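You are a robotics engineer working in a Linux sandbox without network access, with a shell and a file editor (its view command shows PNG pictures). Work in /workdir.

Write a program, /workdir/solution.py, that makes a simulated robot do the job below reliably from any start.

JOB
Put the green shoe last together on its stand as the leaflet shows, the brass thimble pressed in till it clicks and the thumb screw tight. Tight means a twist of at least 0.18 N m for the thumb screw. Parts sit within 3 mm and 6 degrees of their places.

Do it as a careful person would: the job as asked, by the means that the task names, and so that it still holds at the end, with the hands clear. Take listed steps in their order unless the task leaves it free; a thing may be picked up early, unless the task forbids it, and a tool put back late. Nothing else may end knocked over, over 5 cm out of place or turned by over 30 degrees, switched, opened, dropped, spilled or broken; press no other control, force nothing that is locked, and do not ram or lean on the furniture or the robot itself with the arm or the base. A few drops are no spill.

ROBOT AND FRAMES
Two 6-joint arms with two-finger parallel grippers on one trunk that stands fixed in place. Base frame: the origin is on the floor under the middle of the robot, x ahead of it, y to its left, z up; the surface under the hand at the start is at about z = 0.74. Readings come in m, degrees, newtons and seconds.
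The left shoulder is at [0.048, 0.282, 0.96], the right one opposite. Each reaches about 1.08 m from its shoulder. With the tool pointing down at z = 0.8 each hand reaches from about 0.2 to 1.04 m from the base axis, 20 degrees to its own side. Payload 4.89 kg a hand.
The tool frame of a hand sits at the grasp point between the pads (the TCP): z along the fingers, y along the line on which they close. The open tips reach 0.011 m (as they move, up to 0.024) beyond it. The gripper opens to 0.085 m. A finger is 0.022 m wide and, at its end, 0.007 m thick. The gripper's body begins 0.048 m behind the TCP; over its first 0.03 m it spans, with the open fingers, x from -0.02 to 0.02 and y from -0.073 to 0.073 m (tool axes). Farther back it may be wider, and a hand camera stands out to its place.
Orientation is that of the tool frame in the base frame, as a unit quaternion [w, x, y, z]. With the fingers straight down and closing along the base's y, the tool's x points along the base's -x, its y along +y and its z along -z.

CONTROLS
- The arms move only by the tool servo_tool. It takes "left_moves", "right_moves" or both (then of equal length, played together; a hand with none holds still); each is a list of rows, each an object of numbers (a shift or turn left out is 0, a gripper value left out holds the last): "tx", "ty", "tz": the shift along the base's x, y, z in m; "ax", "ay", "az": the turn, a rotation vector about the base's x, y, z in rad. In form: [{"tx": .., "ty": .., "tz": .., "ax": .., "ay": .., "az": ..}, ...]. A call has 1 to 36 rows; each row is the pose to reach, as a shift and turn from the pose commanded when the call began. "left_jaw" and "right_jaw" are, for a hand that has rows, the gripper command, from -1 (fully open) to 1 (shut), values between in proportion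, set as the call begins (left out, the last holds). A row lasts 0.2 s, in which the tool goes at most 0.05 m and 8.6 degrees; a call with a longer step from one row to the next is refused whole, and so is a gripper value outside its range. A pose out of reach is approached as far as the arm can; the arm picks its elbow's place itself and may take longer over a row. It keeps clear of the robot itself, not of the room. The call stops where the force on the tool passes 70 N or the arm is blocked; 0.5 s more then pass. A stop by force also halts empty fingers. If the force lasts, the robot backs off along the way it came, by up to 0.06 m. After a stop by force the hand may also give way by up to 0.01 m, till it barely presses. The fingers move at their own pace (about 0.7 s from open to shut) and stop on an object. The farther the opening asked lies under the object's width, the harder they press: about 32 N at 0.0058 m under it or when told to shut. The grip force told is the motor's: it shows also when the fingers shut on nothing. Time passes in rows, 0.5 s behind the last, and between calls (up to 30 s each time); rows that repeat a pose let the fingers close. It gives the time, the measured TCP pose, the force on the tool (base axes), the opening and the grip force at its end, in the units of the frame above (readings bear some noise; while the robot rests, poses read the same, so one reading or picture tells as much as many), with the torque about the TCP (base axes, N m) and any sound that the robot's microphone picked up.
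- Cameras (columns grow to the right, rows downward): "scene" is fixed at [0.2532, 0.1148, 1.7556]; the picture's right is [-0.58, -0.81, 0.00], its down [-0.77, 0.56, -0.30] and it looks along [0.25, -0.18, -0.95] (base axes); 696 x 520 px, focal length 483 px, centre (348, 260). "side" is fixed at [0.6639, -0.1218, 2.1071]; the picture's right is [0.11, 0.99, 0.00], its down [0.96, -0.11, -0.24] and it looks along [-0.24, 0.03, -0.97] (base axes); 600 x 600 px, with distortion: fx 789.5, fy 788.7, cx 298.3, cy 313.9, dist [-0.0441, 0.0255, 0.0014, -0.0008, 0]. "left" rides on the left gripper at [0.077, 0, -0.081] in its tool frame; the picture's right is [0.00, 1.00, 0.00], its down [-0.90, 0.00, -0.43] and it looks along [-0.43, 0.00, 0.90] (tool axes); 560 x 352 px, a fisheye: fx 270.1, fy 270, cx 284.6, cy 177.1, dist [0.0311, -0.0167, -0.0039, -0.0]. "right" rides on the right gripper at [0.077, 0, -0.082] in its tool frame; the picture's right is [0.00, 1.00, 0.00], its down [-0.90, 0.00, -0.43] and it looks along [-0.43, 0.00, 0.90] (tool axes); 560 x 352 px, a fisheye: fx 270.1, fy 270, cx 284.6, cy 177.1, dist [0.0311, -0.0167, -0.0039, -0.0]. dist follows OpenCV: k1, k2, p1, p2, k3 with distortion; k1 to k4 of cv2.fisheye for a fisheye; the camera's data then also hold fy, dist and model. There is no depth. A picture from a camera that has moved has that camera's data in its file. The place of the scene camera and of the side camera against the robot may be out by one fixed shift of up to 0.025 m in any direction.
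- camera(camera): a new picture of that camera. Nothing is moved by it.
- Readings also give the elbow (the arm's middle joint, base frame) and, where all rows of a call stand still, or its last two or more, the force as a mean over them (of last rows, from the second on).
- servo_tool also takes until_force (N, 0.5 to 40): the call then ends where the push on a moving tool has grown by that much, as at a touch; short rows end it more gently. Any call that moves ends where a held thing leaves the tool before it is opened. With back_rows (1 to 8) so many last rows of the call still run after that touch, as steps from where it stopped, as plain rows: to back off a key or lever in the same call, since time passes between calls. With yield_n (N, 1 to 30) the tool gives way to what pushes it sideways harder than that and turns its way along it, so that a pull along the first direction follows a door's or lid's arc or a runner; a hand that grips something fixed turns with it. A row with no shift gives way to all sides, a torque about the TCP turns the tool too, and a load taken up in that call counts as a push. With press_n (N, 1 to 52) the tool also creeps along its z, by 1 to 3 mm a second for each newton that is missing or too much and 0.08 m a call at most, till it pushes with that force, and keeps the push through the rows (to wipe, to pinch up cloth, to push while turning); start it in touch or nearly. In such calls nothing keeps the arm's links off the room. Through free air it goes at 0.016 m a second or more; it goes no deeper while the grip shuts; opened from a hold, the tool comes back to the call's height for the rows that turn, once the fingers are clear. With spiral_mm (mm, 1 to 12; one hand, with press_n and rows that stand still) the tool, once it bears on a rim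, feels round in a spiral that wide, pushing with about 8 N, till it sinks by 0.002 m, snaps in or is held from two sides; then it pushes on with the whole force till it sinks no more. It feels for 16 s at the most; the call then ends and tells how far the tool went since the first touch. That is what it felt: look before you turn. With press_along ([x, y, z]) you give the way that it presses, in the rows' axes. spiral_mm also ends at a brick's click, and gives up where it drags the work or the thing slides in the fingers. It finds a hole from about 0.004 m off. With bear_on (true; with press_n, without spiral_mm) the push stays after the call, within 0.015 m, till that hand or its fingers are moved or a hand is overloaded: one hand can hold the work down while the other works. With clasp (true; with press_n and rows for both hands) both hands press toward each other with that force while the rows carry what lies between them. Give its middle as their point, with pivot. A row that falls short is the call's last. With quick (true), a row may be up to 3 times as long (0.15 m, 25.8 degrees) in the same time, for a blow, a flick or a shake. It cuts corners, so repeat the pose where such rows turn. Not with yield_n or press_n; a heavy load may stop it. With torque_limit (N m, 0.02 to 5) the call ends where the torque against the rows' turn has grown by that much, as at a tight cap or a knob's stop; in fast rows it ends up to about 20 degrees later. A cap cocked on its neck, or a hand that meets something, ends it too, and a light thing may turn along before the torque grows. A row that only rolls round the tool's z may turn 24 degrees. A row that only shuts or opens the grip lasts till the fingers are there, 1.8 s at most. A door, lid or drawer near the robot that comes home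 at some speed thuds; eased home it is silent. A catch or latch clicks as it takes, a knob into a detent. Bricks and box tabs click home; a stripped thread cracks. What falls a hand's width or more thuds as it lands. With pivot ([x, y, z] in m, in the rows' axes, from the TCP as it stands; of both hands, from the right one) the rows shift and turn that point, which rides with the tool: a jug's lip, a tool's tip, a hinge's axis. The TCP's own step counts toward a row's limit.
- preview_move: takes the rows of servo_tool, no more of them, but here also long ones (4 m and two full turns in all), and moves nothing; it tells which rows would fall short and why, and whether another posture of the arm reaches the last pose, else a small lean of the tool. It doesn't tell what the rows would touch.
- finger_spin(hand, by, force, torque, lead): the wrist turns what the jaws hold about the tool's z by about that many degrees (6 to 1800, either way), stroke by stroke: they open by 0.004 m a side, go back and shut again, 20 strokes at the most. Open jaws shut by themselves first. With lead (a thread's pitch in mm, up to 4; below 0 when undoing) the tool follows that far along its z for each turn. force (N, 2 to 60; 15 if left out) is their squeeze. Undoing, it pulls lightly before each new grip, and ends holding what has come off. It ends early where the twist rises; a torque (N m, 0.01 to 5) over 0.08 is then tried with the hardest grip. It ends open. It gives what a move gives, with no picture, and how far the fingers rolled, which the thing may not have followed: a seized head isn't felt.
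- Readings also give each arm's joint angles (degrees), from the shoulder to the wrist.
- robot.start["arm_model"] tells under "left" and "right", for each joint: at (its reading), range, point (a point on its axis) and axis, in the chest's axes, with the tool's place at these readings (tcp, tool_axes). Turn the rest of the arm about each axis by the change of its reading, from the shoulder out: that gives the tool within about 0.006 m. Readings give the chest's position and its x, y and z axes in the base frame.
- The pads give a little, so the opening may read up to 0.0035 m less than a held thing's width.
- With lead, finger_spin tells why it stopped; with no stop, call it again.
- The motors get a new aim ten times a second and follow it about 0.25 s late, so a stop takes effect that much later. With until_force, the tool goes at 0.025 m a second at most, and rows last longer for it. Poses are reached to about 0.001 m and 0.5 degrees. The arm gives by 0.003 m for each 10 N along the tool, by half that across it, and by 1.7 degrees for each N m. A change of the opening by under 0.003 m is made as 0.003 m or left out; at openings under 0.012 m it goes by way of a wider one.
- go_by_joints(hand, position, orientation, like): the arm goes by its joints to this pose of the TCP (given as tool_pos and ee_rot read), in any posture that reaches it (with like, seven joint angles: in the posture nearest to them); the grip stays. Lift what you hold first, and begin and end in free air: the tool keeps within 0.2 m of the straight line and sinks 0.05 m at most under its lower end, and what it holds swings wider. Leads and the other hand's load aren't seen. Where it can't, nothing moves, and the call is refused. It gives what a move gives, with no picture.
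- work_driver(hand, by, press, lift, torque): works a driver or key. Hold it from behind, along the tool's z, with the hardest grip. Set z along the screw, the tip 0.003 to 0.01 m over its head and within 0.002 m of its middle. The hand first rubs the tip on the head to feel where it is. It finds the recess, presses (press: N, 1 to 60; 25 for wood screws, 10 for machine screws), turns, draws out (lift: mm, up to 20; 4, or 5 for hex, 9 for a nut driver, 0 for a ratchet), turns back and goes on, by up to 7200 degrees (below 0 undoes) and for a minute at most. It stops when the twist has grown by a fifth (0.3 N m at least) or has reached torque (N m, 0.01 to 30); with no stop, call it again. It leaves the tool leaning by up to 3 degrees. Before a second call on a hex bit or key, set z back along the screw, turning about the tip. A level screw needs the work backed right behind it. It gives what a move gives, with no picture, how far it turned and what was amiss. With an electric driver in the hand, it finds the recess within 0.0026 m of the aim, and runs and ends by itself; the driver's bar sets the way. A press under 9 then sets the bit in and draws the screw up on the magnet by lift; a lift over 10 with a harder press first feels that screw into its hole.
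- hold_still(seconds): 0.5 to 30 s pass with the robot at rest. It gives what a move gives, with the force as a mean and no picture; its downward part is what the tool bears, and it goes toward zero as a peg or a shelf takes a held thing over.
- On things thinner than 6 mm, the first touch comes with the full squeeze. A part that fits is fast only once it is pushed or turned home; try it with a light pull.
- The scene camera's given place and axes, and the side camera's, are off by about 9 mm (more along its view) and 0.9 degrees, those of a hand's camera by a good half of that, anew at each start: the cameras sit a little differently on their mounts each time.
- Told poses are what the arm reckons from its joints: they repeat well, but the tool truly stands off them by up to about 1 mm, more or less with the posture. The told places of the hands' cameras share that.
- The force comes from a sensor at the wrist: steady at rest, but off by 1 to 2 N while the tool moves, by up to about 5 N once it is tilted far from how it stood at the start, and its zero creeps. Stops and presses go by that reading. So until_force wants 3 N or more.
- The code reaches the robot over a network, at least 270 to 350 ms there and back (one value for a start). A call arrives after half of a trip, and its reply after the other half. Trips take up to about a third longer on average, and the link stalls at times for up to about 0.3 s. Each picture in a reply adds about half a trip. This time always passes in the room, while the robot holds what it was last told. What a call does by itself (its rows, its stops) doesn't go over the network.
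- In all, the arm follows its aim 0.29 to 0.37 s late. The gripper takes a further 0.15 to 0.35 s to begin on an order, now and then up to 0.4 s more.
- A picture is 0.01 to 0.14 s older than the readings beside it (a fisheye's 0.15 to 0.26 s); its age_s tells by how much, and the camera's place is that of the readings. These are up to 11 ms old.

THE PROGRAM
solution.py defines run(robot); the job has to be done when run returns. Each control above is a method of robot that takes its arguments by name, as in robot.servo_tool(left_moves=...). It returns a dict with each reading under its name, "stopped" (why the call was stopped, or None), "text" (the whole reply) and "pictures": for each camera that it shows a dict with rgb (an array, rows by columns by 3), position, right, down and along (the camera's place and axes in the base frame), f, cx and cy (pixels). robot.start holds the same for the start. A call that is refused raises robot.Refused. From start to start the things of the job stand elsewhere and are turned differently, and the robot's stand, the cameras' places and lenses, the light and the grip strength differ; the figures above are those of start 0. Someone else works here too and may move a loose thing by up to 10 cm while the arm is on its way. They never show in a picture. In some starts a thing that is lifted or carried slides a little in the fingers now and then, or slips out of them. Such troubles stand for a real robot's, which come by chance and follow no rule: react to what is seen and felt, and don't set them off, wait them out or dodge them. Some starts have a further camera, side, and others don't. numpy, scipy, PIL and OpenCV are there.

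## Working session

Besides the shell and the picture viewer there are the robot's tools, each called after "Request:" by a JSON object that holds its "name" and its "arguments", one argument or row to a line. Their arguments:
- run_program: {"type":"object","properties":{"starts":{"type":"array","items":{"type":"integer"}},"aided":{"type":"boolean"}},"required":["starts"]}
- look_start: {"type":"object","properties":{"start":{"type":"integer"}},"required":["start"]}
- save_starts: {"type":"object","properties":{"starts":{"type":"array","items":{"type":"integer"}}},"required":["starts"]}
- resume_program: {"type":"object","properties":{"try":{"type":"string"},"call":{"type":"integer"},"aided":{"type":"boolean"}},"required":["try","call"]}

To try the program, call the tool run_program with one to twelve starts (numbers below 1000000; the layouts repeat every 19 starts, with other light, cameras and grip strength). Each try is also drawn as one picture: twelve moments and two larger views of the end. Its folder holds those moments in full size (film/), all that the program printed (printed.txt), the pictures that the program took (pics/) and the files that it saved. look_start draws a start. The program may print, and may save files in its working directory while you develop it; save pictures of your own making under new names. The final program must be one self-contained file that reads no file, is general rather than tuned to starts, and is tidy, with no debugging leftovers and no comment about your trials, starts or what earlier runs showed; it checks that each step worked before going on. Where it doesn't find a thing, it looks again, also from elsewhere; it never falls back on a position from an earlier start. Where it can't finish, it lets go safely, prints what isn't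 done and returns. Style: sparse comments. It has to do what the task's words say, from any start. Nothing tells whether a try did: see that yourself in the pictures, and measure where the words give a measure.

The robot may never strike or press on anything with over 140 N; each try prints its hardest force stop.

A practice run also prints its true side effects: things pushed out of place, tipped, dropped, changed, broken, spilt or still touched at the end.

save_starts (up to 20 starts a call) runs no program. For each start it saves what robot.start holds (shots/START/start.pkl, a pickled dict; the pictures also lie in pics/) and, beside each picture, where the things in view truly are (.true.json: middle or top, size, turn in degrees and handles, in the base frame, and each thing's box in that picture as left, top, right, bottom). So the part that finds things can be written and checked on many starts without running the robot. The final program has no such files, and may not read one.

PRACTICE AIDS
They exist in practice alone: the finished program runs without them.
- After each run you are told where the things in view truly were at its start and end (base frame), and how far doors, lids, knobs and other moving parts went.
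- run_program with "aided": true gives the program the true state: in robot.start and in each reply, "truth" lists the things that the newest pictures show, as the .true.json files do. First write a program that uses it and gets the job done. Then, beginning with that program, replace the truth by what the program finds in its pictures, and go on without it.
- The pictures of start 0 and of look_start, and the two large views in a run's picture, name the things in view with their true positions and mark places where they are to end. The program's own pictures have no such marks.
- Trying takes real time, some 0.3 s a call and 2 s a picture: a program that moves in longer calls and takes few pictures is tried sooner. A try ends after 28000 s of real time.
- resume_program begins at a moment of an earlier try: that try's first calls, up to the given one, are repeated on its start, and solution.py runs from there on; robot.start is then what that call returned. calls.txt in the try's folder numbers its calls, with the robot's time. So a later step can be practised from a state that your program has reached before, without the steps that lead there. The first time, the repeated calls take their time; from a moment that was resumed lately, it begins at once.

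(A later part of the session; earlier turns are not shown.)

View /workdir/view/a.png

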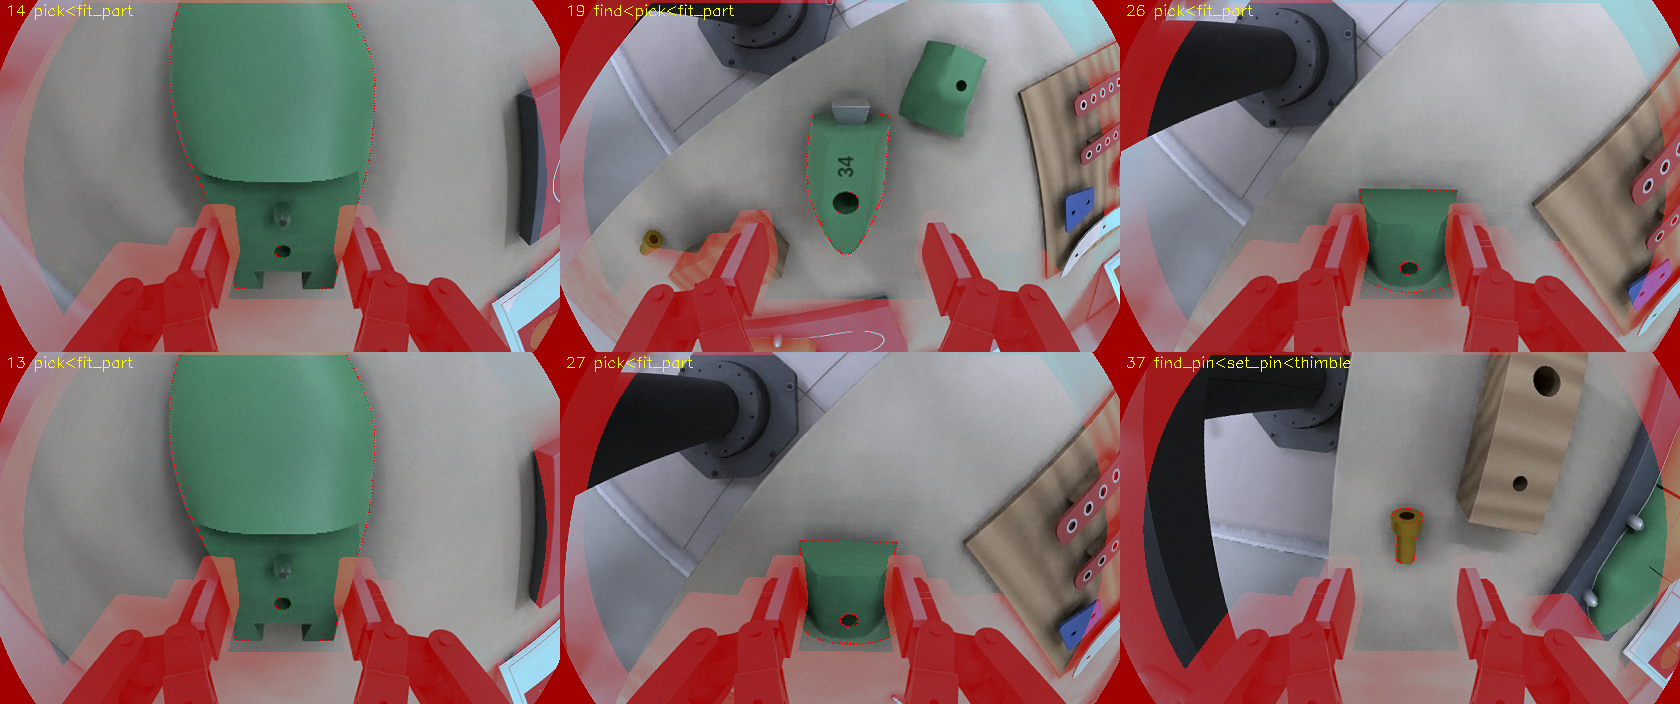

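```bash
cd /workdir/dev; ls -la . src; wc -l src/*.py; cat mk.sh; cat src/a_geometry.py src/b_shapes.py
```

```text
.:
total 224
drwxr-xr-x 3 agent agent  4096 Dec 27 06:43 .
drwxr-xr-x 9 agent agent  4096 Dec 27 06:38 ..
-rw-r--r-- 1 agent agent  1909 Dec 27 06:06 base.py
-rw-r--r-- 1 agent agent  1338 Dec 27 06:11 cal0.pkl
-rw-r--r-- 1 agent agent  3384 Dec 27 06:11 cal0.py
-rw-r--r-- 1 agent agent  2096 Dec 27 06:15 cal1.pkl
-rw-r--r-- 1 agent agent  2550 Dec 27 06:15 cal1.py
-rw-r--r-- 1 agent agent  2172 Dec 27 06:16 carve.py
-rw-r--r-- 1 agent agent   519 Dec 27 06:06 e1.py
-rw-r--r-- 1 agent agent  1866 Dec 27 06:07 e2.py
-rw-r--r-- 1 agent agent  2199 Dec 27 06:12 e3.py
-rw-r--r-- 1 agent agent  1322 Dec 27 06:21 e4.py
-rw-r--r-- 1 agent agent  1228 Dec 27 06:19 feat.py
-rw-r--r-- 1 agent agent  1571 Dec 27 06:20 feat2.py
-rw-r--r-- 1 agent agent  3204 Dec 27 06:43 hooks.py
-rw-r--r-- 1 agent agent  1115 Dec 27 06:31 lib.py
-rw-r--r-- 1 agent agent 47436 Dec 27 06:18 loft.pkl
-rw-r--r-- 1 agent agent  6434 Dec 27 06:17 loft.py
-rw-r--r-- 1 agent agent 57556 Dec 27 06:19 loft2.pkl
-rw-r--r-- 1 agent agent  4077 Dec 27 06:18 loft2.py
-rw-r--r-- 1 agent agent  2677 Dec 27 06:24 m1.py
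-rwxr-xr-x 1 agent agent   122 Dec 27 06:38 mk.sh
-rw-r--r-- 1 agent agent   758 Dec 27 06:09 mont.py
-rw-r--r-- 1 agent agent    97 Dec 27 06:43 r1.py
-rw-r--r-- 1 agent agent  1163 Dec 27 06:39 show.py
-rw-r--r-- 1 agent agent   825 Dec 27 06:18 showloft.py
drwxr-xr-x 2 agent agent  4096 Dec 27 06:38 src
-rw-r--r-- 1 agent agent  1532 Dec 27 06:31 t1.py
-rw-r--r-- 1 agent agent  1164 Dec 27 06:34 t2.py
-rw-r--r-- 1 agent agent  1761 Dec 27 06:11 vis0.py

src:
total 52
drwxr-xr-x 2 agent agent  4096 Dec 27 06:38 .
drwxr-xr-x 3 agent agent  4096 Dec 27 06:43 ..
-rw-r--r-- 1 agent agent  2699 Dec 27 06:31 a_geometry.py
-rw-r--r-- 1 agent agent  4412 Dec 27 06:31 b_shapes.py
-rw-r--r-- 1 agent agent 16068 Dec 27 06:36 c_vision.py
-rw-r--r-- 1 agent agent  3734 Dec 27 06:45 d_arm.py
-rw-r--r-- 1 agent agent 11951 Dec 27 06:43 e_job.py
   91 src/a_geometry.py
   84 src/b_shapes.py
  320 src/c_vision.py
   84 src/d_arm.py
  254 src/e_job.py
  833 total
#!/bin/bash
cd /workdir; cat dev/src/[a-z]_*.py "$@" > solution.py; python -m py_compile solution.py && wc -l solution.py
"""Puts the shoe last together on its stand with the right arm, guided by its hand camera.

Poses are 4x4 matrices in the base frame, in metres. The parts share the frame of the last:
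origin in the middle of the stand's top, y toward the toe, z up.
"""
from dataclasses import dataclass
from functools import cached_property

import cv2
import numpy as np
from numpy.linalg import inv, norm
from scipy.interpolate import CubicSpline
from scipy.ndimage import gaussian_filter1d, map_coordinates
from scipy.optimize import least_squares
from scipy.spatial.transform import Rotation

MM = 1e-3
DEG = np.pi / 180
TABLE_Z = 0.74
STAND_HEIGHT = 0.0195
UP = np.array([0.0, 0.0, 1.0])


# ---------------------------------------------------------------- poses

def frame(position=(0, 0, 0), rotation=np.eye(3)):
    pose = np.eye(4)
    pose[:3, :3], pose[:3, 3] = rotation, position
    return pose


def nudge(six):
    return frame(six[:3], Rotation.from_rotvec(six[3:]).as_matrix())


def difference(to, start):
    """Shift and rotation vector, in base axes, that lead from one pose to another."""
    turn = Rotation.from_matrix(to[:3, :3] @ start[:3, :3].T).as_rotvec()
    return np.r_[to[:3, 3] - start[:3, 3], turn]


def about(axis, degrees):
    return frame(rotation=Rotation.from_euler(axis, degrees, degrees=True).as_matrix())


def level(position, yaw):
    return frame(position) @ about("z", yaw)


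def raised(pose, height):
    return frame(height * UP) @ pose


def carry(pose, points):
    return np.asarray(points) @ pose[:3, :3].T + pose[:3, 3]


def wrap(degrees):
    return (degrees + 180) % 360 - 180


def heading(vector):
    return np.arctan2(vector[1], vector[0]) / DEG


def tool(position, yaw=0.0, pitch=0.0):
    """Hand pointing down. At yaw 0 its camera is on the robot's side; pitch swings the tips away from it."""
    return level(position, yaw) @ about("y", 180 - pitch)


def tool_yaw(pose):
    return wrap(heading(pose[:3, 1]) - 90)


def reach(gap):
    """How far the finger tips lie beyond the TCP."""
    return 0.0238 - 0.055 * (1 - np.sqrt(1 - ((gap / 2 - 0.005) / 0.057) ** 2))


def box(x, y, z):
    return np.array([(a, b, c) for a in x for b in y for c in z], float)


def finger_boxes(gap):
    tip, side = reach(gap), gap / 2
    finger = [box((-0.011, 0.011), (side, side + 0.008), (tip - 0.018, tip)),
              box((-0.011, 0.011), (side, side + 0.016), (tip - 0.038, tip - 0.018)),
              np.r_[box((-0.0195, 0.0195), (side + 0.002, side + 0.030), (tip - 0.040,)),
                    box((-0.0195, 0.0195), (0.004, 0.045 + 0.66 * side), (-0.075,))]]
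    return np.array([piece * (1, sign, 1) for piece in finger for sign in (1, -1)])


# ---------------------------------------------------------------- shapes

# Cross sections of the last in mm: y, left, right, sole, crest, exponent of the superellipse.
SECTIONS = np.array([
    (-110, -2.0, 2.0, 0.3, 48.9, 1.83), (-109, -5.8, 5.6, 0, 53.4, 1.83), (-106.5, -11.3, 10.9, 0, 60.2, 1.84),
    (-102, -17.0, 16.6, 0, 64.3, 1.85), (-96, -22.3, 21.9, 0, 65.3, 1.86), (-88, -26.0, 25.6, 0, 66.0, 1.88),
    (-79, -28.6, 28.1, 0, 66.2, 1.91), (-68, -28.8, 28.7, 0, 66.3, 1.91), (-56, -27.8, 28.9, 0, 67.1, 1.89),
    (-43, -26.0, 29.0, 0, 67.6, 1.87), (-30, -22.7, 29.2, 0, 67.3, 1.86), (-21, -21.6, 29.5, 0, 66.1, 1.89),
    (-12, -22.3, 30.6, 0, 65.5, 1.93), (-4, -23.6, 32.1, 0, 64.7, 1.97), (4, -25.5, 33.8, 0, 59.1, 2.03),
    (12, -28.9, 35.8, 0, 52.8, 2.12), (20, -33.9, 38.0, 0, 47.1, 2.21), (27, -38.0, 39.3, 0, 42.3, 2.29),
    (36, -41.0, 39.8, 0, 37.7, 2.35), (46, -43.0, 39.7, 0, 33.6, 2.41), (56, -43.6, 39.4, 0, 30.9, 2.47),
    (66, -42.9, 36.6, 0.3, 28.5, 2.53), (76, -41.6, 32.0, 0.9, 25.8, 2.62), (85, -38.9, 26.9, 1.7, 23.5, 2.69),
    (93, -34.8, 20.6, 2.8, 21.5, 2.76), (99, -29.8, 13.9, 4.1, 19.6, 2.81), (104, -23.7, 6.9, 5.1, 17.8, 2.85),
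    (107.5, -18.1, 1.3, 5.8, 16.2, 2.88), (109.3, -13.4, -3.6, 6.7, 14.3, 2.89), (110, -10.3, -6.5, 7.8, 12.0, 2.9)])
DECK, TOP = 33.0, 59.6


def section(y, low, high):
    left, right, sole, crest, n = (np.interp(y, SECTIONS[:, 0], column) for column in SECTIONS.T[1:])
    low, high = max(low, sole), min(high, crest - 0.1)
    z = low + (high - low) * np.array([0, 0.06, 0.2, 0.38, 0.55, 0.7, 0.82, 0.91, 0.97, 1])
    half = (1 - ((z - sole) / (crest - sole)) ** n) ** (1 / n) * (right - left - 0.3) / 2
    return np.c_[(left + right) / 2 + np.r_[half, -half], np.full(2 * len(z), y), np.r_[z, z]] * MM


def loft(start, end, low=0.0, high=TOP):
    ys = [start, *(y for y in SECTIONS[:, 0] if start + 2 < y < end - 2 or 100 < abs(y) < 110 and start < y < end), end]
    rings = [section(y, low, high) for y in ys]
    return np.array([np.r_[a, b] for a, b in zip(rings, rings[1:])])


def circle(radius, centre, count=20):
    angle = np.arange(count) * 2 * np.pi / count
    return (np.c_[radius * np.cos(angle), radius * np.sin(angle), 0 * angle] + centre) * MM


def lathe(*steps):
    return np.array([np.r_[circle(r, (0, 0, low)), circle(r, (0, 0, high))] for r, low, high in steps])


def lying(tilt, height):
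    """Rest pose of a turned part, its head toward +x."""
    return frame((0, 0, height * MM)) @ about("y", 90 - tilt)


def white_line(count=200):
    """Points and tangents of the outline that is drawn on the stand."""
    knots = np.r_[SECTIONS[:, [2, 0]], SECTIONS[::-1][:, [1, 0]], SECTIONS[:1, [2, 0]]] * MM
    length = np.r_[0, np.cumsum(norm(np.diff(knots, axis=0), axis=1))]
    spline = CubicSpline(length, np.c_[knots, 0 * length], bc_type="periodic")
    at = np.arange(count) * length[-1] / count
    return spline(at), spline(at, 1)


@dataclass(frozen=True, eq=False)
class Shape:
    name: str
    colour: str
    pieces: np.ndarray      # convex pieces, as corner points
    rest: np.ndarray        # pose when it rests on a top with its middle over the origin
    holes: tuple = ()       # radius and centre in mm
    unsure: tuple = ()      # low and high corner in mm of a region where the pieces miss its outline

    def resting(self, position, yaw):
        return level(position, yaw) @ self.rest

    def spot(self, pose):
        return (pose @ inv(self.rest))[:3, 3]

    def yaw(self, pose):
        return heading((pose @ inv(self.rest))[:3, 0])


STAND = Shape("stand", "slate", box((-0.06, 0.06), (-0.13, 0.13), (-STAND_HEIGHT, 0))[None], frame(STAND_HEIGHT * UP))
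FOREPART = Shape("forepart", "green", np.r_[loft(-30.2, 26.3, high=DECK), loft(26.3, 110)], frame((0.002, -0.04, 0)),
                 ((3.2, (2.8, -7.8, DECK)),), ((-12, -40, -1), (18, -27, 70)))
HEEL = Shape("heel", "green", loft(-110, -31.4), frame((0, 0.068, 0)),
             ((7.25, (-0.2, -68, TOP)),), ((-21, -40, -1), (21, 0, 45)))
INSTEP = Shape("instep block", "green", loft(-30.8, 25.7, low=DECK) + (0, 0.0008, 0), frame((0, 0.002, -DECK * MM)),
               ((3.6, (2.8, -7.8, TOP)),))
THIMBLE = Shape("thimble", "brass", lathe((6.8, -26, 0), (10, 0, 9)), frame((0.006, 0, 0)) @ lying(7.3, 9.9))
SCREW = Shape("thumb screw", "steel", lathe((2.85, -33, 0), (6, 0, 6), (13, 6, 17)), lying(14.6, 11.1))
```

```bash
cd /workdir/dev; cat src/c_vision.py
```

```text
# ---------------------------------------------------------------- vision

class Camera:
    """What is learnt about the hand camera during the job."""

    def __init__(self):
        self.mount = np.eye(4)
        self.table_colour = np.ones(3, np.float32)


class View:
    def __init__(self, camera, picture, hand, gap):
        u, _, vt = np.linalg.svd(np.c_[picture["right"], picture["down"], picture["along"]])
        self.camera, self.hand, self.gap = camera, hand, gap
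        self.told = frame(picture["position"], u @ vt)
        self.rgb = np.asarray(picture["rgb"])
        self.focal = np.array([picture["f"], picture["fy"]])
        self.centre = np.array([picture["cx"], picture["cy"]])
        self.lens = np.r_[np.array(picture["dist"])[3::-1], 1]

    @property
    def pose(self):
        return self.told @ self.camera.mount

    def project(self, points):
        local = carry(inv(self.pose), points)
        radius = np.hypot(local[..., 0], local[..., 1]) + 1e-12
        angle = np.minimum(np.arctan2(radius, local[..., 2]), 1.4)
        return local[..., :2] * (angle * np.polyval(self.lens, angle ** 2) / radius)[..., None] * self.focal + self.centre

    def cover(self, pieces, grow=0):
        return fill(self.project(pieces), self.rgb.shape[:2], grow)

    @cached_property
    def usable(self):
        """Pixels inside the lens's circle that the hand doesn't hide."""
        rows, columns = np.indices(self.rgb.shape[:2])
        inside = np.hypot(columns - self.centre[0], rows - self.centre[1]) < 0.98 * self.focal[0]
        palm = box((-0.02, 0.02), (-0.05, 0.05), (-0.078, -0.046))
        hidden = self.cover(carry(self.hand, [*finger_boxes(self.gap), palm]), 4)
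        return cv2.erode((inside & ~hidden).astype(np.uint8), np.ones((7, 7)), borderValue=0).astype(np.float32)

    @cached_property
    def channels(self):
        """Colour measures that are near 0 on the table, in light and in shade."""
        red, green, blue = np.moveaxis(self.rgb / self.camera.table_colour, 2, 0)
        light = (red + green + blue) / 3
        cool = (blue - 0.6 * red - 0.4 * green) / (light + 0.4)
        greenness = (green - 0.7 * red - 0.3 * blue) / (light + 0.4)
        steel = np.clip(cool, -0.03, 0.2)
        around = cv2.medianBlur(np.uint8(1000 * cv2.blur(steel, (5, 5)) + 30.5), 91) / np.float32(1000) - 0.03
        return {"dark": -np.log(light + 0.15), "green": greenness, "cool": cool,
                "brass": (np.minimum(red, green) - blue) / (light + 0.4),
                "steel": steel - np.clip(around, -0.01, 0.03) - np.maximum(greenness - 0.1, 0),
                "slate": cool / (light + 0.3) - np.maximum(greenness - 0.05, 0)}

    def likeness(self, colour):
        """From 0 to 1, how much each pixel looks like that colour."""
        smooth = {name: cv2.GaussianBlur(self.channels[name], (0, 0), 1.0)
                  for name in (("cool", "green") if colour == "table" else (colour,))}
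        if colour == "table":
            return np.clip(2 - np.hypot(smooth["cool"] / 0.03, smooth["green"] / 0.025), 0, 1)
        low, high = COLOUR_RANGE[colour]
        like = np.clip((smooth[colour] - low) / (high - low), 0, 1)
        if colour == "steel":
            size = round(0.012 * self.focal[0] / max(self.pose[2, 3] - TABLE_Z, 0.1))
            patches = np.uint8(cv2.GaussianBlur(like, (0, 0), 2) > 0.25)
            bulk = cv2.dilate(cv2.erode(patches, disc(size)), disc(2 * size)) & cv2.dilate(patches, disc(2))
            like *= 1 - bulk
        return like

    def overhead(self, image, grid):
        """The image on a grid of points, and where it is known."""
        u, v = np.moveaxis(self.project(grid).astype(np.float32), 2, 0)
        return cv2.remap(image, u, v, cv2.INTER_LINEAR), cv2.remap(self.usable, u, v, cv2.INTER_NEAREST)


COLOUR_RANGE = {"green": (0.06, 0.16), "brass": (0.2, 0.35), "steel": (0.015, 0.075), "slate": (0.04, 0.1)}
EDGE_STRENGTH = {"green": 0.012, "brass": 0.025, "steel": 0.007, "slate": 0.008, "dark": 0.06}


def fill(polygons, size, grow=0):
    mask = np.zeros(size, np.uint8)
    for points in polygons:
        cv2.fillConvexPoly(mask, cv2.convexHull(np.round(points * 16).astype(np.int32)), 1, shift=4)
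    return cv2.dilate(mask, disc(grow)) > 0


def disc(radius):
    return cv2.getStructuringElement(cv2.MORPH_ELLIPSE, (2 * radius + 1,) * 2)


def sample(image, pixels):
    return map_coordinates(image, [pixels[..., 1], pixels[..., 0]], order=1, mode="nearest")


def plane_grid(centre, half, pitch):
    x, y = np.meshgrid(*(np.arange(-h, h + pitch / 2, pitch) for h in np.broadcast_to(half, 2)), indexing="ij")
    return np.stack([x, y, 0 * x], 2) + centre


def mirror_face(shape, pose, eye):
    """The screw's flat top, if it faces the eye: it mirrors the table and can't be told from it."""
    face = carry(pose, shape.pieces[-1, 20:])
    return [face] if shape is SCREW and (eye - face[0]) @ pose[:3, 2] > 0 else []


def sweep(shape, views, centre, radius):
    """Best match over places and turns of a resting shape near centre: score up to 1, pose, and other turns."""
    extent = norm(carry(shape.rest, shape.pieces), axis=2).max()
    pitch = extent / 24
    half = int(1.5 * extent / pitch) + 5
    grid = plane_grid(centre, radius + half * pitch, pitch)
    maps = [view.overhead(view.likeness(shape.colour), grid) for view in views]

    def cast(pieces, eye):
        shadows = (eye + (piece - eye) * (centre[2] - eye[2]) / np.minimum(piece[:, 2:] - eye[2], -0.01) for piece in pieces)
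        return fill([(shadow - centre)[:, 1::-1] / pitch + half for shadow in shadows], (2 * half + 1,) * 2)

    matches = []
    for yaw in range(0, 360, 10):
        pose, sums = shape.resting(centre, yaw), 0
        for view, (like, known) in zip(views, maps):
            eye = view.pose[:3, 3]
            inside = cast(carry(pose, shape.pieces), eye) & ~cast(mirror_face(shape, pose, eye), eye)
            ring = cv2.dilate(np.uint8(inside), disc(5)) - cv2.dilate(np.uint8(inside), disc(1))
            sums = sums + np.array([cv2.matchTemplate(image, np.float32(part / max(part.sum(), 1)), cv2.TM_CCORR)
                                    for part in (inside, ring) for image in (like * known, known)])
        score = sums[0] / np.maximum(sums[1], 0.7) - sums[2] / np.maximum(sums[3], 0.05)
        i, j = np.unravel_index(score.argmax(), score.shape)
        matches.append((score[i, j], shape.resting(grid[i + half, j + half], yaw)))
    scores = np.array([score for score, _ in matches])
    peaks = (scores >= np.roll(scores, 1)) & (scores >= np.roll(scores, -1))
    return [matches[k] for k in np.argsort(-scores) if peaks[k]]


def outline(view, shape, pose, beside=()):
    """Points of the shape on its visible outline, with the outward normals in the picture."""
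    placed = carry(pose, shape.pieces)
    points, normals = [], []
    for piece, corners in zip(shape.pieces, view.project(placed)):
        a = cv2.convexHull(corners.astype(np.float32), returnPoints=False)[:, 0]
        for i, j in zip(a, np.roll(a, -1)):
            step = corners[j] - corners[i]
            length = np.hypot(*step)
            count = max(1, round(length / 3)) if length > 1 else 0
            points += [piece[i] + (piece[j] - piece[i]) * (k + 0.5) / count for k in range(count)]
            normals += [(step[1] / length, -step[0] / length)] * count if count else []
    points, normals = np.reshape(points, (-1, 3)), np.reshape(normals, (-1, 2))
    pixels = view.project(carry(pose, points))
    covered = view.cover(placed)
    for other, other_pose in beside:
        covered |= view.cover(carry(other_pose, other.pieces), 3)
    for face in mirror_face(shape, pose, view.pose[:3, 3]):
        covered |= view.cover([face], 3)
    keep = (sample(covered.astype(np.float32), pixels + 2 * normals) < 0.3) & (sample(view.usable, pixels) > 0.9)
    if shape.unsure:
        keep &= ~np.all((points / MM > shape.unsure[0]) & (points / MM < shape.unsure[1]), axis=1)
    return points[keep], normals[keep]


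def hole_rims(view, shape, pose, beside=()):
    points = np.reshape([circle(radius, centre) for radius, centre in shape.holes], (-1, 20, 3))
    pixels = view.project(carry(pose, points))
    step = np.roll(pixels, -1, 1) - np.roll(pixels, 1, 1)
    normals = step[..., ::-1] * (1, -1) / norm(step, axis=2, keepdims=True)
    normals *= np.sign(np.sum(normals * (pixels - pixels.mean(1, keepdims=True)), 2, keepdims=True))
    keep = sample(view.usable, pixels) > 0.9
    return points[keep], normals[keep]


def strongest(image, pixels, normals, window, order):
    """Along each normal, the place and strength of the best falling edge (order 1) or bright line (order 2)."""
    offsets = np.arange(-window - 3, window + 3.01, 0.5)
    line = pixels[:, None] + normals[:, None] * offsets[:, None]
    across = (normals[:, ::-1] * (-1, 1))[:, None]
    profile = sum(sample(image, line + side * across) for side in (-1.2, 0, 1.2)) / 3
    response = -2 * gaussian_filter1d(profile, 2, axis=1, order=order)[:, 5:-5]
    rows, best = np.arange(len(pixels)), response[:, 1:-1].argmax(1) + 1
    before, peak, after = (response[rows, best + k] for k in (-1, 0, 1))
    fine = (before - after) / (2 * (before - 2 * peak + after) - 1e-9)
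    found = pixels + normals * (offsets[5:-5][best] + 0.5 * np.clip(fine, -1, 1))[:, None]
    return found, peak * (np.abs(fine) <= 0.5)


def fit(shape, views, pose, spread, axes=np.eye(3), windows=(8, 5, 3, 2, 2), beside=()):
    """Refines a pose on the outline and hole rims. spread: expected error in mm and degrees along the axes.

    Returns the pose and the share of the outline that lies on an edge.
    """
    pivot = frame(carry(pose, shape.pieces.mean((0, 1))), axes)
    spread = np.array(spread) * np.repeat([MM, DEG], 3)

    def moved(x):
        return pivot @ nudge(x * spread) @ inv(pivot) @ pose

    def misses(x, marks):
        now = moved(x)
        return np.concatenate([np.sum((view.project(carry(now, points)) - found) * normals, 1)
                               for view, points, normals, found in marks])

    x = np.zeros(6)
    for window in windows:
        marks, total, now = [], 0, moved(x)
        for view in views:
            for source, colour in ((outline, shape.colour), (hole_rims, "dark")):
                points, normals = source(view, shape, now, beside)
                found, strength = strongest(view.channels[colour], view.project(carry(now, points)), normals, window, 1)
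                good = strength > EDGE_STRENGTH[colour]
                marks.append((view, points[good], normals[good], found[good]))
                total += len(points)
        for _ in range(3):
            miss = misses(x, marks)
            slope = np.array([(misses(x + 1e-3 * unit, marks) - miss) * 1e3 for unit in np.eye(6)])
            weight = 0.5 / (1 + (miss / (0.3 * window)) ** 2)
            x = x - np.linalg.solve(slope * weight @ slope.T + np.eye(6), slope * weight @ miss + x)
    return moved(x), np.sum(np.abs(misses(x, marks)) < 1) / max(total, 30)


ON_TOP = (10, 10, 0.5, 0.3, 0.3, 10)


def locate(shape, views, centre, radius):
    """Finds a resting shape near centre. Returns its pose and how sure that is, from 0 to 1."""
    matches = sweep(shape, views, centre, radius)
    if norm(shape.spot(matches[0][1]) - centre) > 0.02:
        matches = sweep(shape, views, shape.spot(matches[0][1]), 0.02)
    fits = [(*fit(shape, views, pose, ON_TOP), score) for score, pose in matches[:4] if score > matches[0][0] - 0.2]
    pose, share, score = max(fits or [(matches[0][1], 0, 0)], key=lambda f: f[1] + f[2])
    return pose, min(share, score)


def fit_white_line(views, stand, calibrate=False, windows=(10, 6, 4, 3, 2, 2)):
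    """Refines the stand's pose, and if asked the camera's mount, on the stand's white line."""
    camera, (points, tangents) = views[0].camera, white_line()
    mount = camera.mount
    spread = np.r_[[20 * MM] * 2, 0.5 * MM, [0.2 * DEG] * 2, 10 * DEG, [8 * MM] * 3, [1 * DEG] * 3][:12 if calibrate else 6]

    def placed(x):
        if calibrate:
            camera.mount = mount @ nudge((x * spread)[6:])
        return stand @ nudge((x * spread)[:6])

    def misses(x):
        now = carry(placed(x), points)
        return np.concatenate([np.sum((view.project(now[good]) - found) * normals, 1)
                               for view, good, normals, found in marks] + [0.3 * x])

    x = np.zeros(len(spread))
    for window in windows:
        marks, total, now = [], 0, placed(x)
        for view in views:
            pixels = view.project(carry(now, points))
            step = view.project(carry(now, points + MM * tangents)) - pixels
            normals = step[:, ::-1] * (1, -1) / norm(step, axis=1, keepdims=True)
            found, strength = strongest(-view.channels["dark"], pixels, normals, window, 2)
            seen = sample(view.usable, pixels) > 0.9
            good = seen & (strength > 0.02)
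            marks.append((view, good, normals[good], found[good]))
            total += seen.sum()
        x = least_squares(misses, x, loss="cauchy", f_scale=0.2 * window, max_nfev=12).x
    share = np.sum(np.abs(misses(x)[:-len(x)]) < 0.7) / max(total, 60)
    return placed(x), share


def candidates(shape, views, region, count):
    """Places in the region that have the shape's colour from all sides and bare table around them."""
    centre, half = region
    pitch = 0.003
    grid = plane_grid(np.r_[centre, TABLE_Z + 0.008], half, pitch)
    like, bare = (overhead_mean(views, colour, grid) for colour in (shape.colour, "table"))
    size = norm(carry(shape.rest, shape.pieces)[..., :2], axis=2).max() / pitch
    like = like ** 2
    score = cv2.GaussianBlur(like, (0, 0), size / 3) - 0.8 * cv2.GaussianBlur(like, (0, 0), size)
    score *= cv2.GaussianBlur(bare, (0, 0), size + 3) > 0.2
    peaks = np.argwhere((score >= cv2.dilate(score, disc(int(size / 2)))) & (score > 0.02))
    return [np.r_[grid[i, j, :2], TABLE_Z] for i, j in sorted(peaks, key=lambda p: -score[tuple(p)])[:count]]


def overhead_mean(views, colour, grid):
    """Likeness on the grid, with most weight on the views that look straight down on each point."""
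    total, weights = 0, 1e-6
    for view in views:
        like, known = view.overhead(view.likeness(colour), grid)
        rays = view.pose[:3, 3] - grid
        weight = known * (rays[..., 2] / norm(rays, axis=2)) ** 8
        total, weights = total + weight * like, weights + weight
    return (total / weights).astype(np.float32)


def best_views(views, point, count):
    seeing = [view for view in views if sample(view.usable, view.project(point[None]))[0] > 0.9]
    return sorted(seeing, key=lambda view: norm(view.pose[:2, 3] - point[:2]))[:count]


def search(shape, views, region):
    """Poses at which the shape may rest in the region, the likeliest first."""
    found = []
    for place in candidates(shape, views, region, 16 if shape is SCREW else 6):
        near = best_views(views, place, 3)
        if near:
            found.append(sweep(shape, near, place, 0.05 if shape is STAND else 0.025)[0])
    return [(score, pose) for score, pose in sorted(found, key=lambda f: -f[0]) if score > 0.25]


def table_colour(views, region):
    """The commonest hue in the region, at its usual brightness."""
    grid = plane_grid(np.r_[region[0], TABLE_Z], region[1], 0.004)
    seen = [view.overhead(cv2.blur(view.rgb.astype(np.float32), (3, 3)), grid) for view in views]
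    colours = np.concatenate([rgb[known > 0] for rgb, known in seen]) + 1
    hues = np.log(colours[:, ::2] / colours[:, 1:2])
    counts, *edges = np.histogram2d(*hues.T, bins=100, range=[(-1, 1)] * 2)
    peak = np.unravel_index(cv2.GaussianBlur(counts, (0, 0), 1).argmax(), counts.shape)
    near = norm(hues - [edge[k] + 0.01 for edge, k in zip(edges, peak)], axis=1) < 0.06
    return (np.exp(np.insert(np.median(hues[near], 0), 1, 0)) * np.median(colours[near, 1])).astype(np.float32)


WORK_AREA = (np.array([0.48, -0.14]), np.array([0.32, 0.48]))
```

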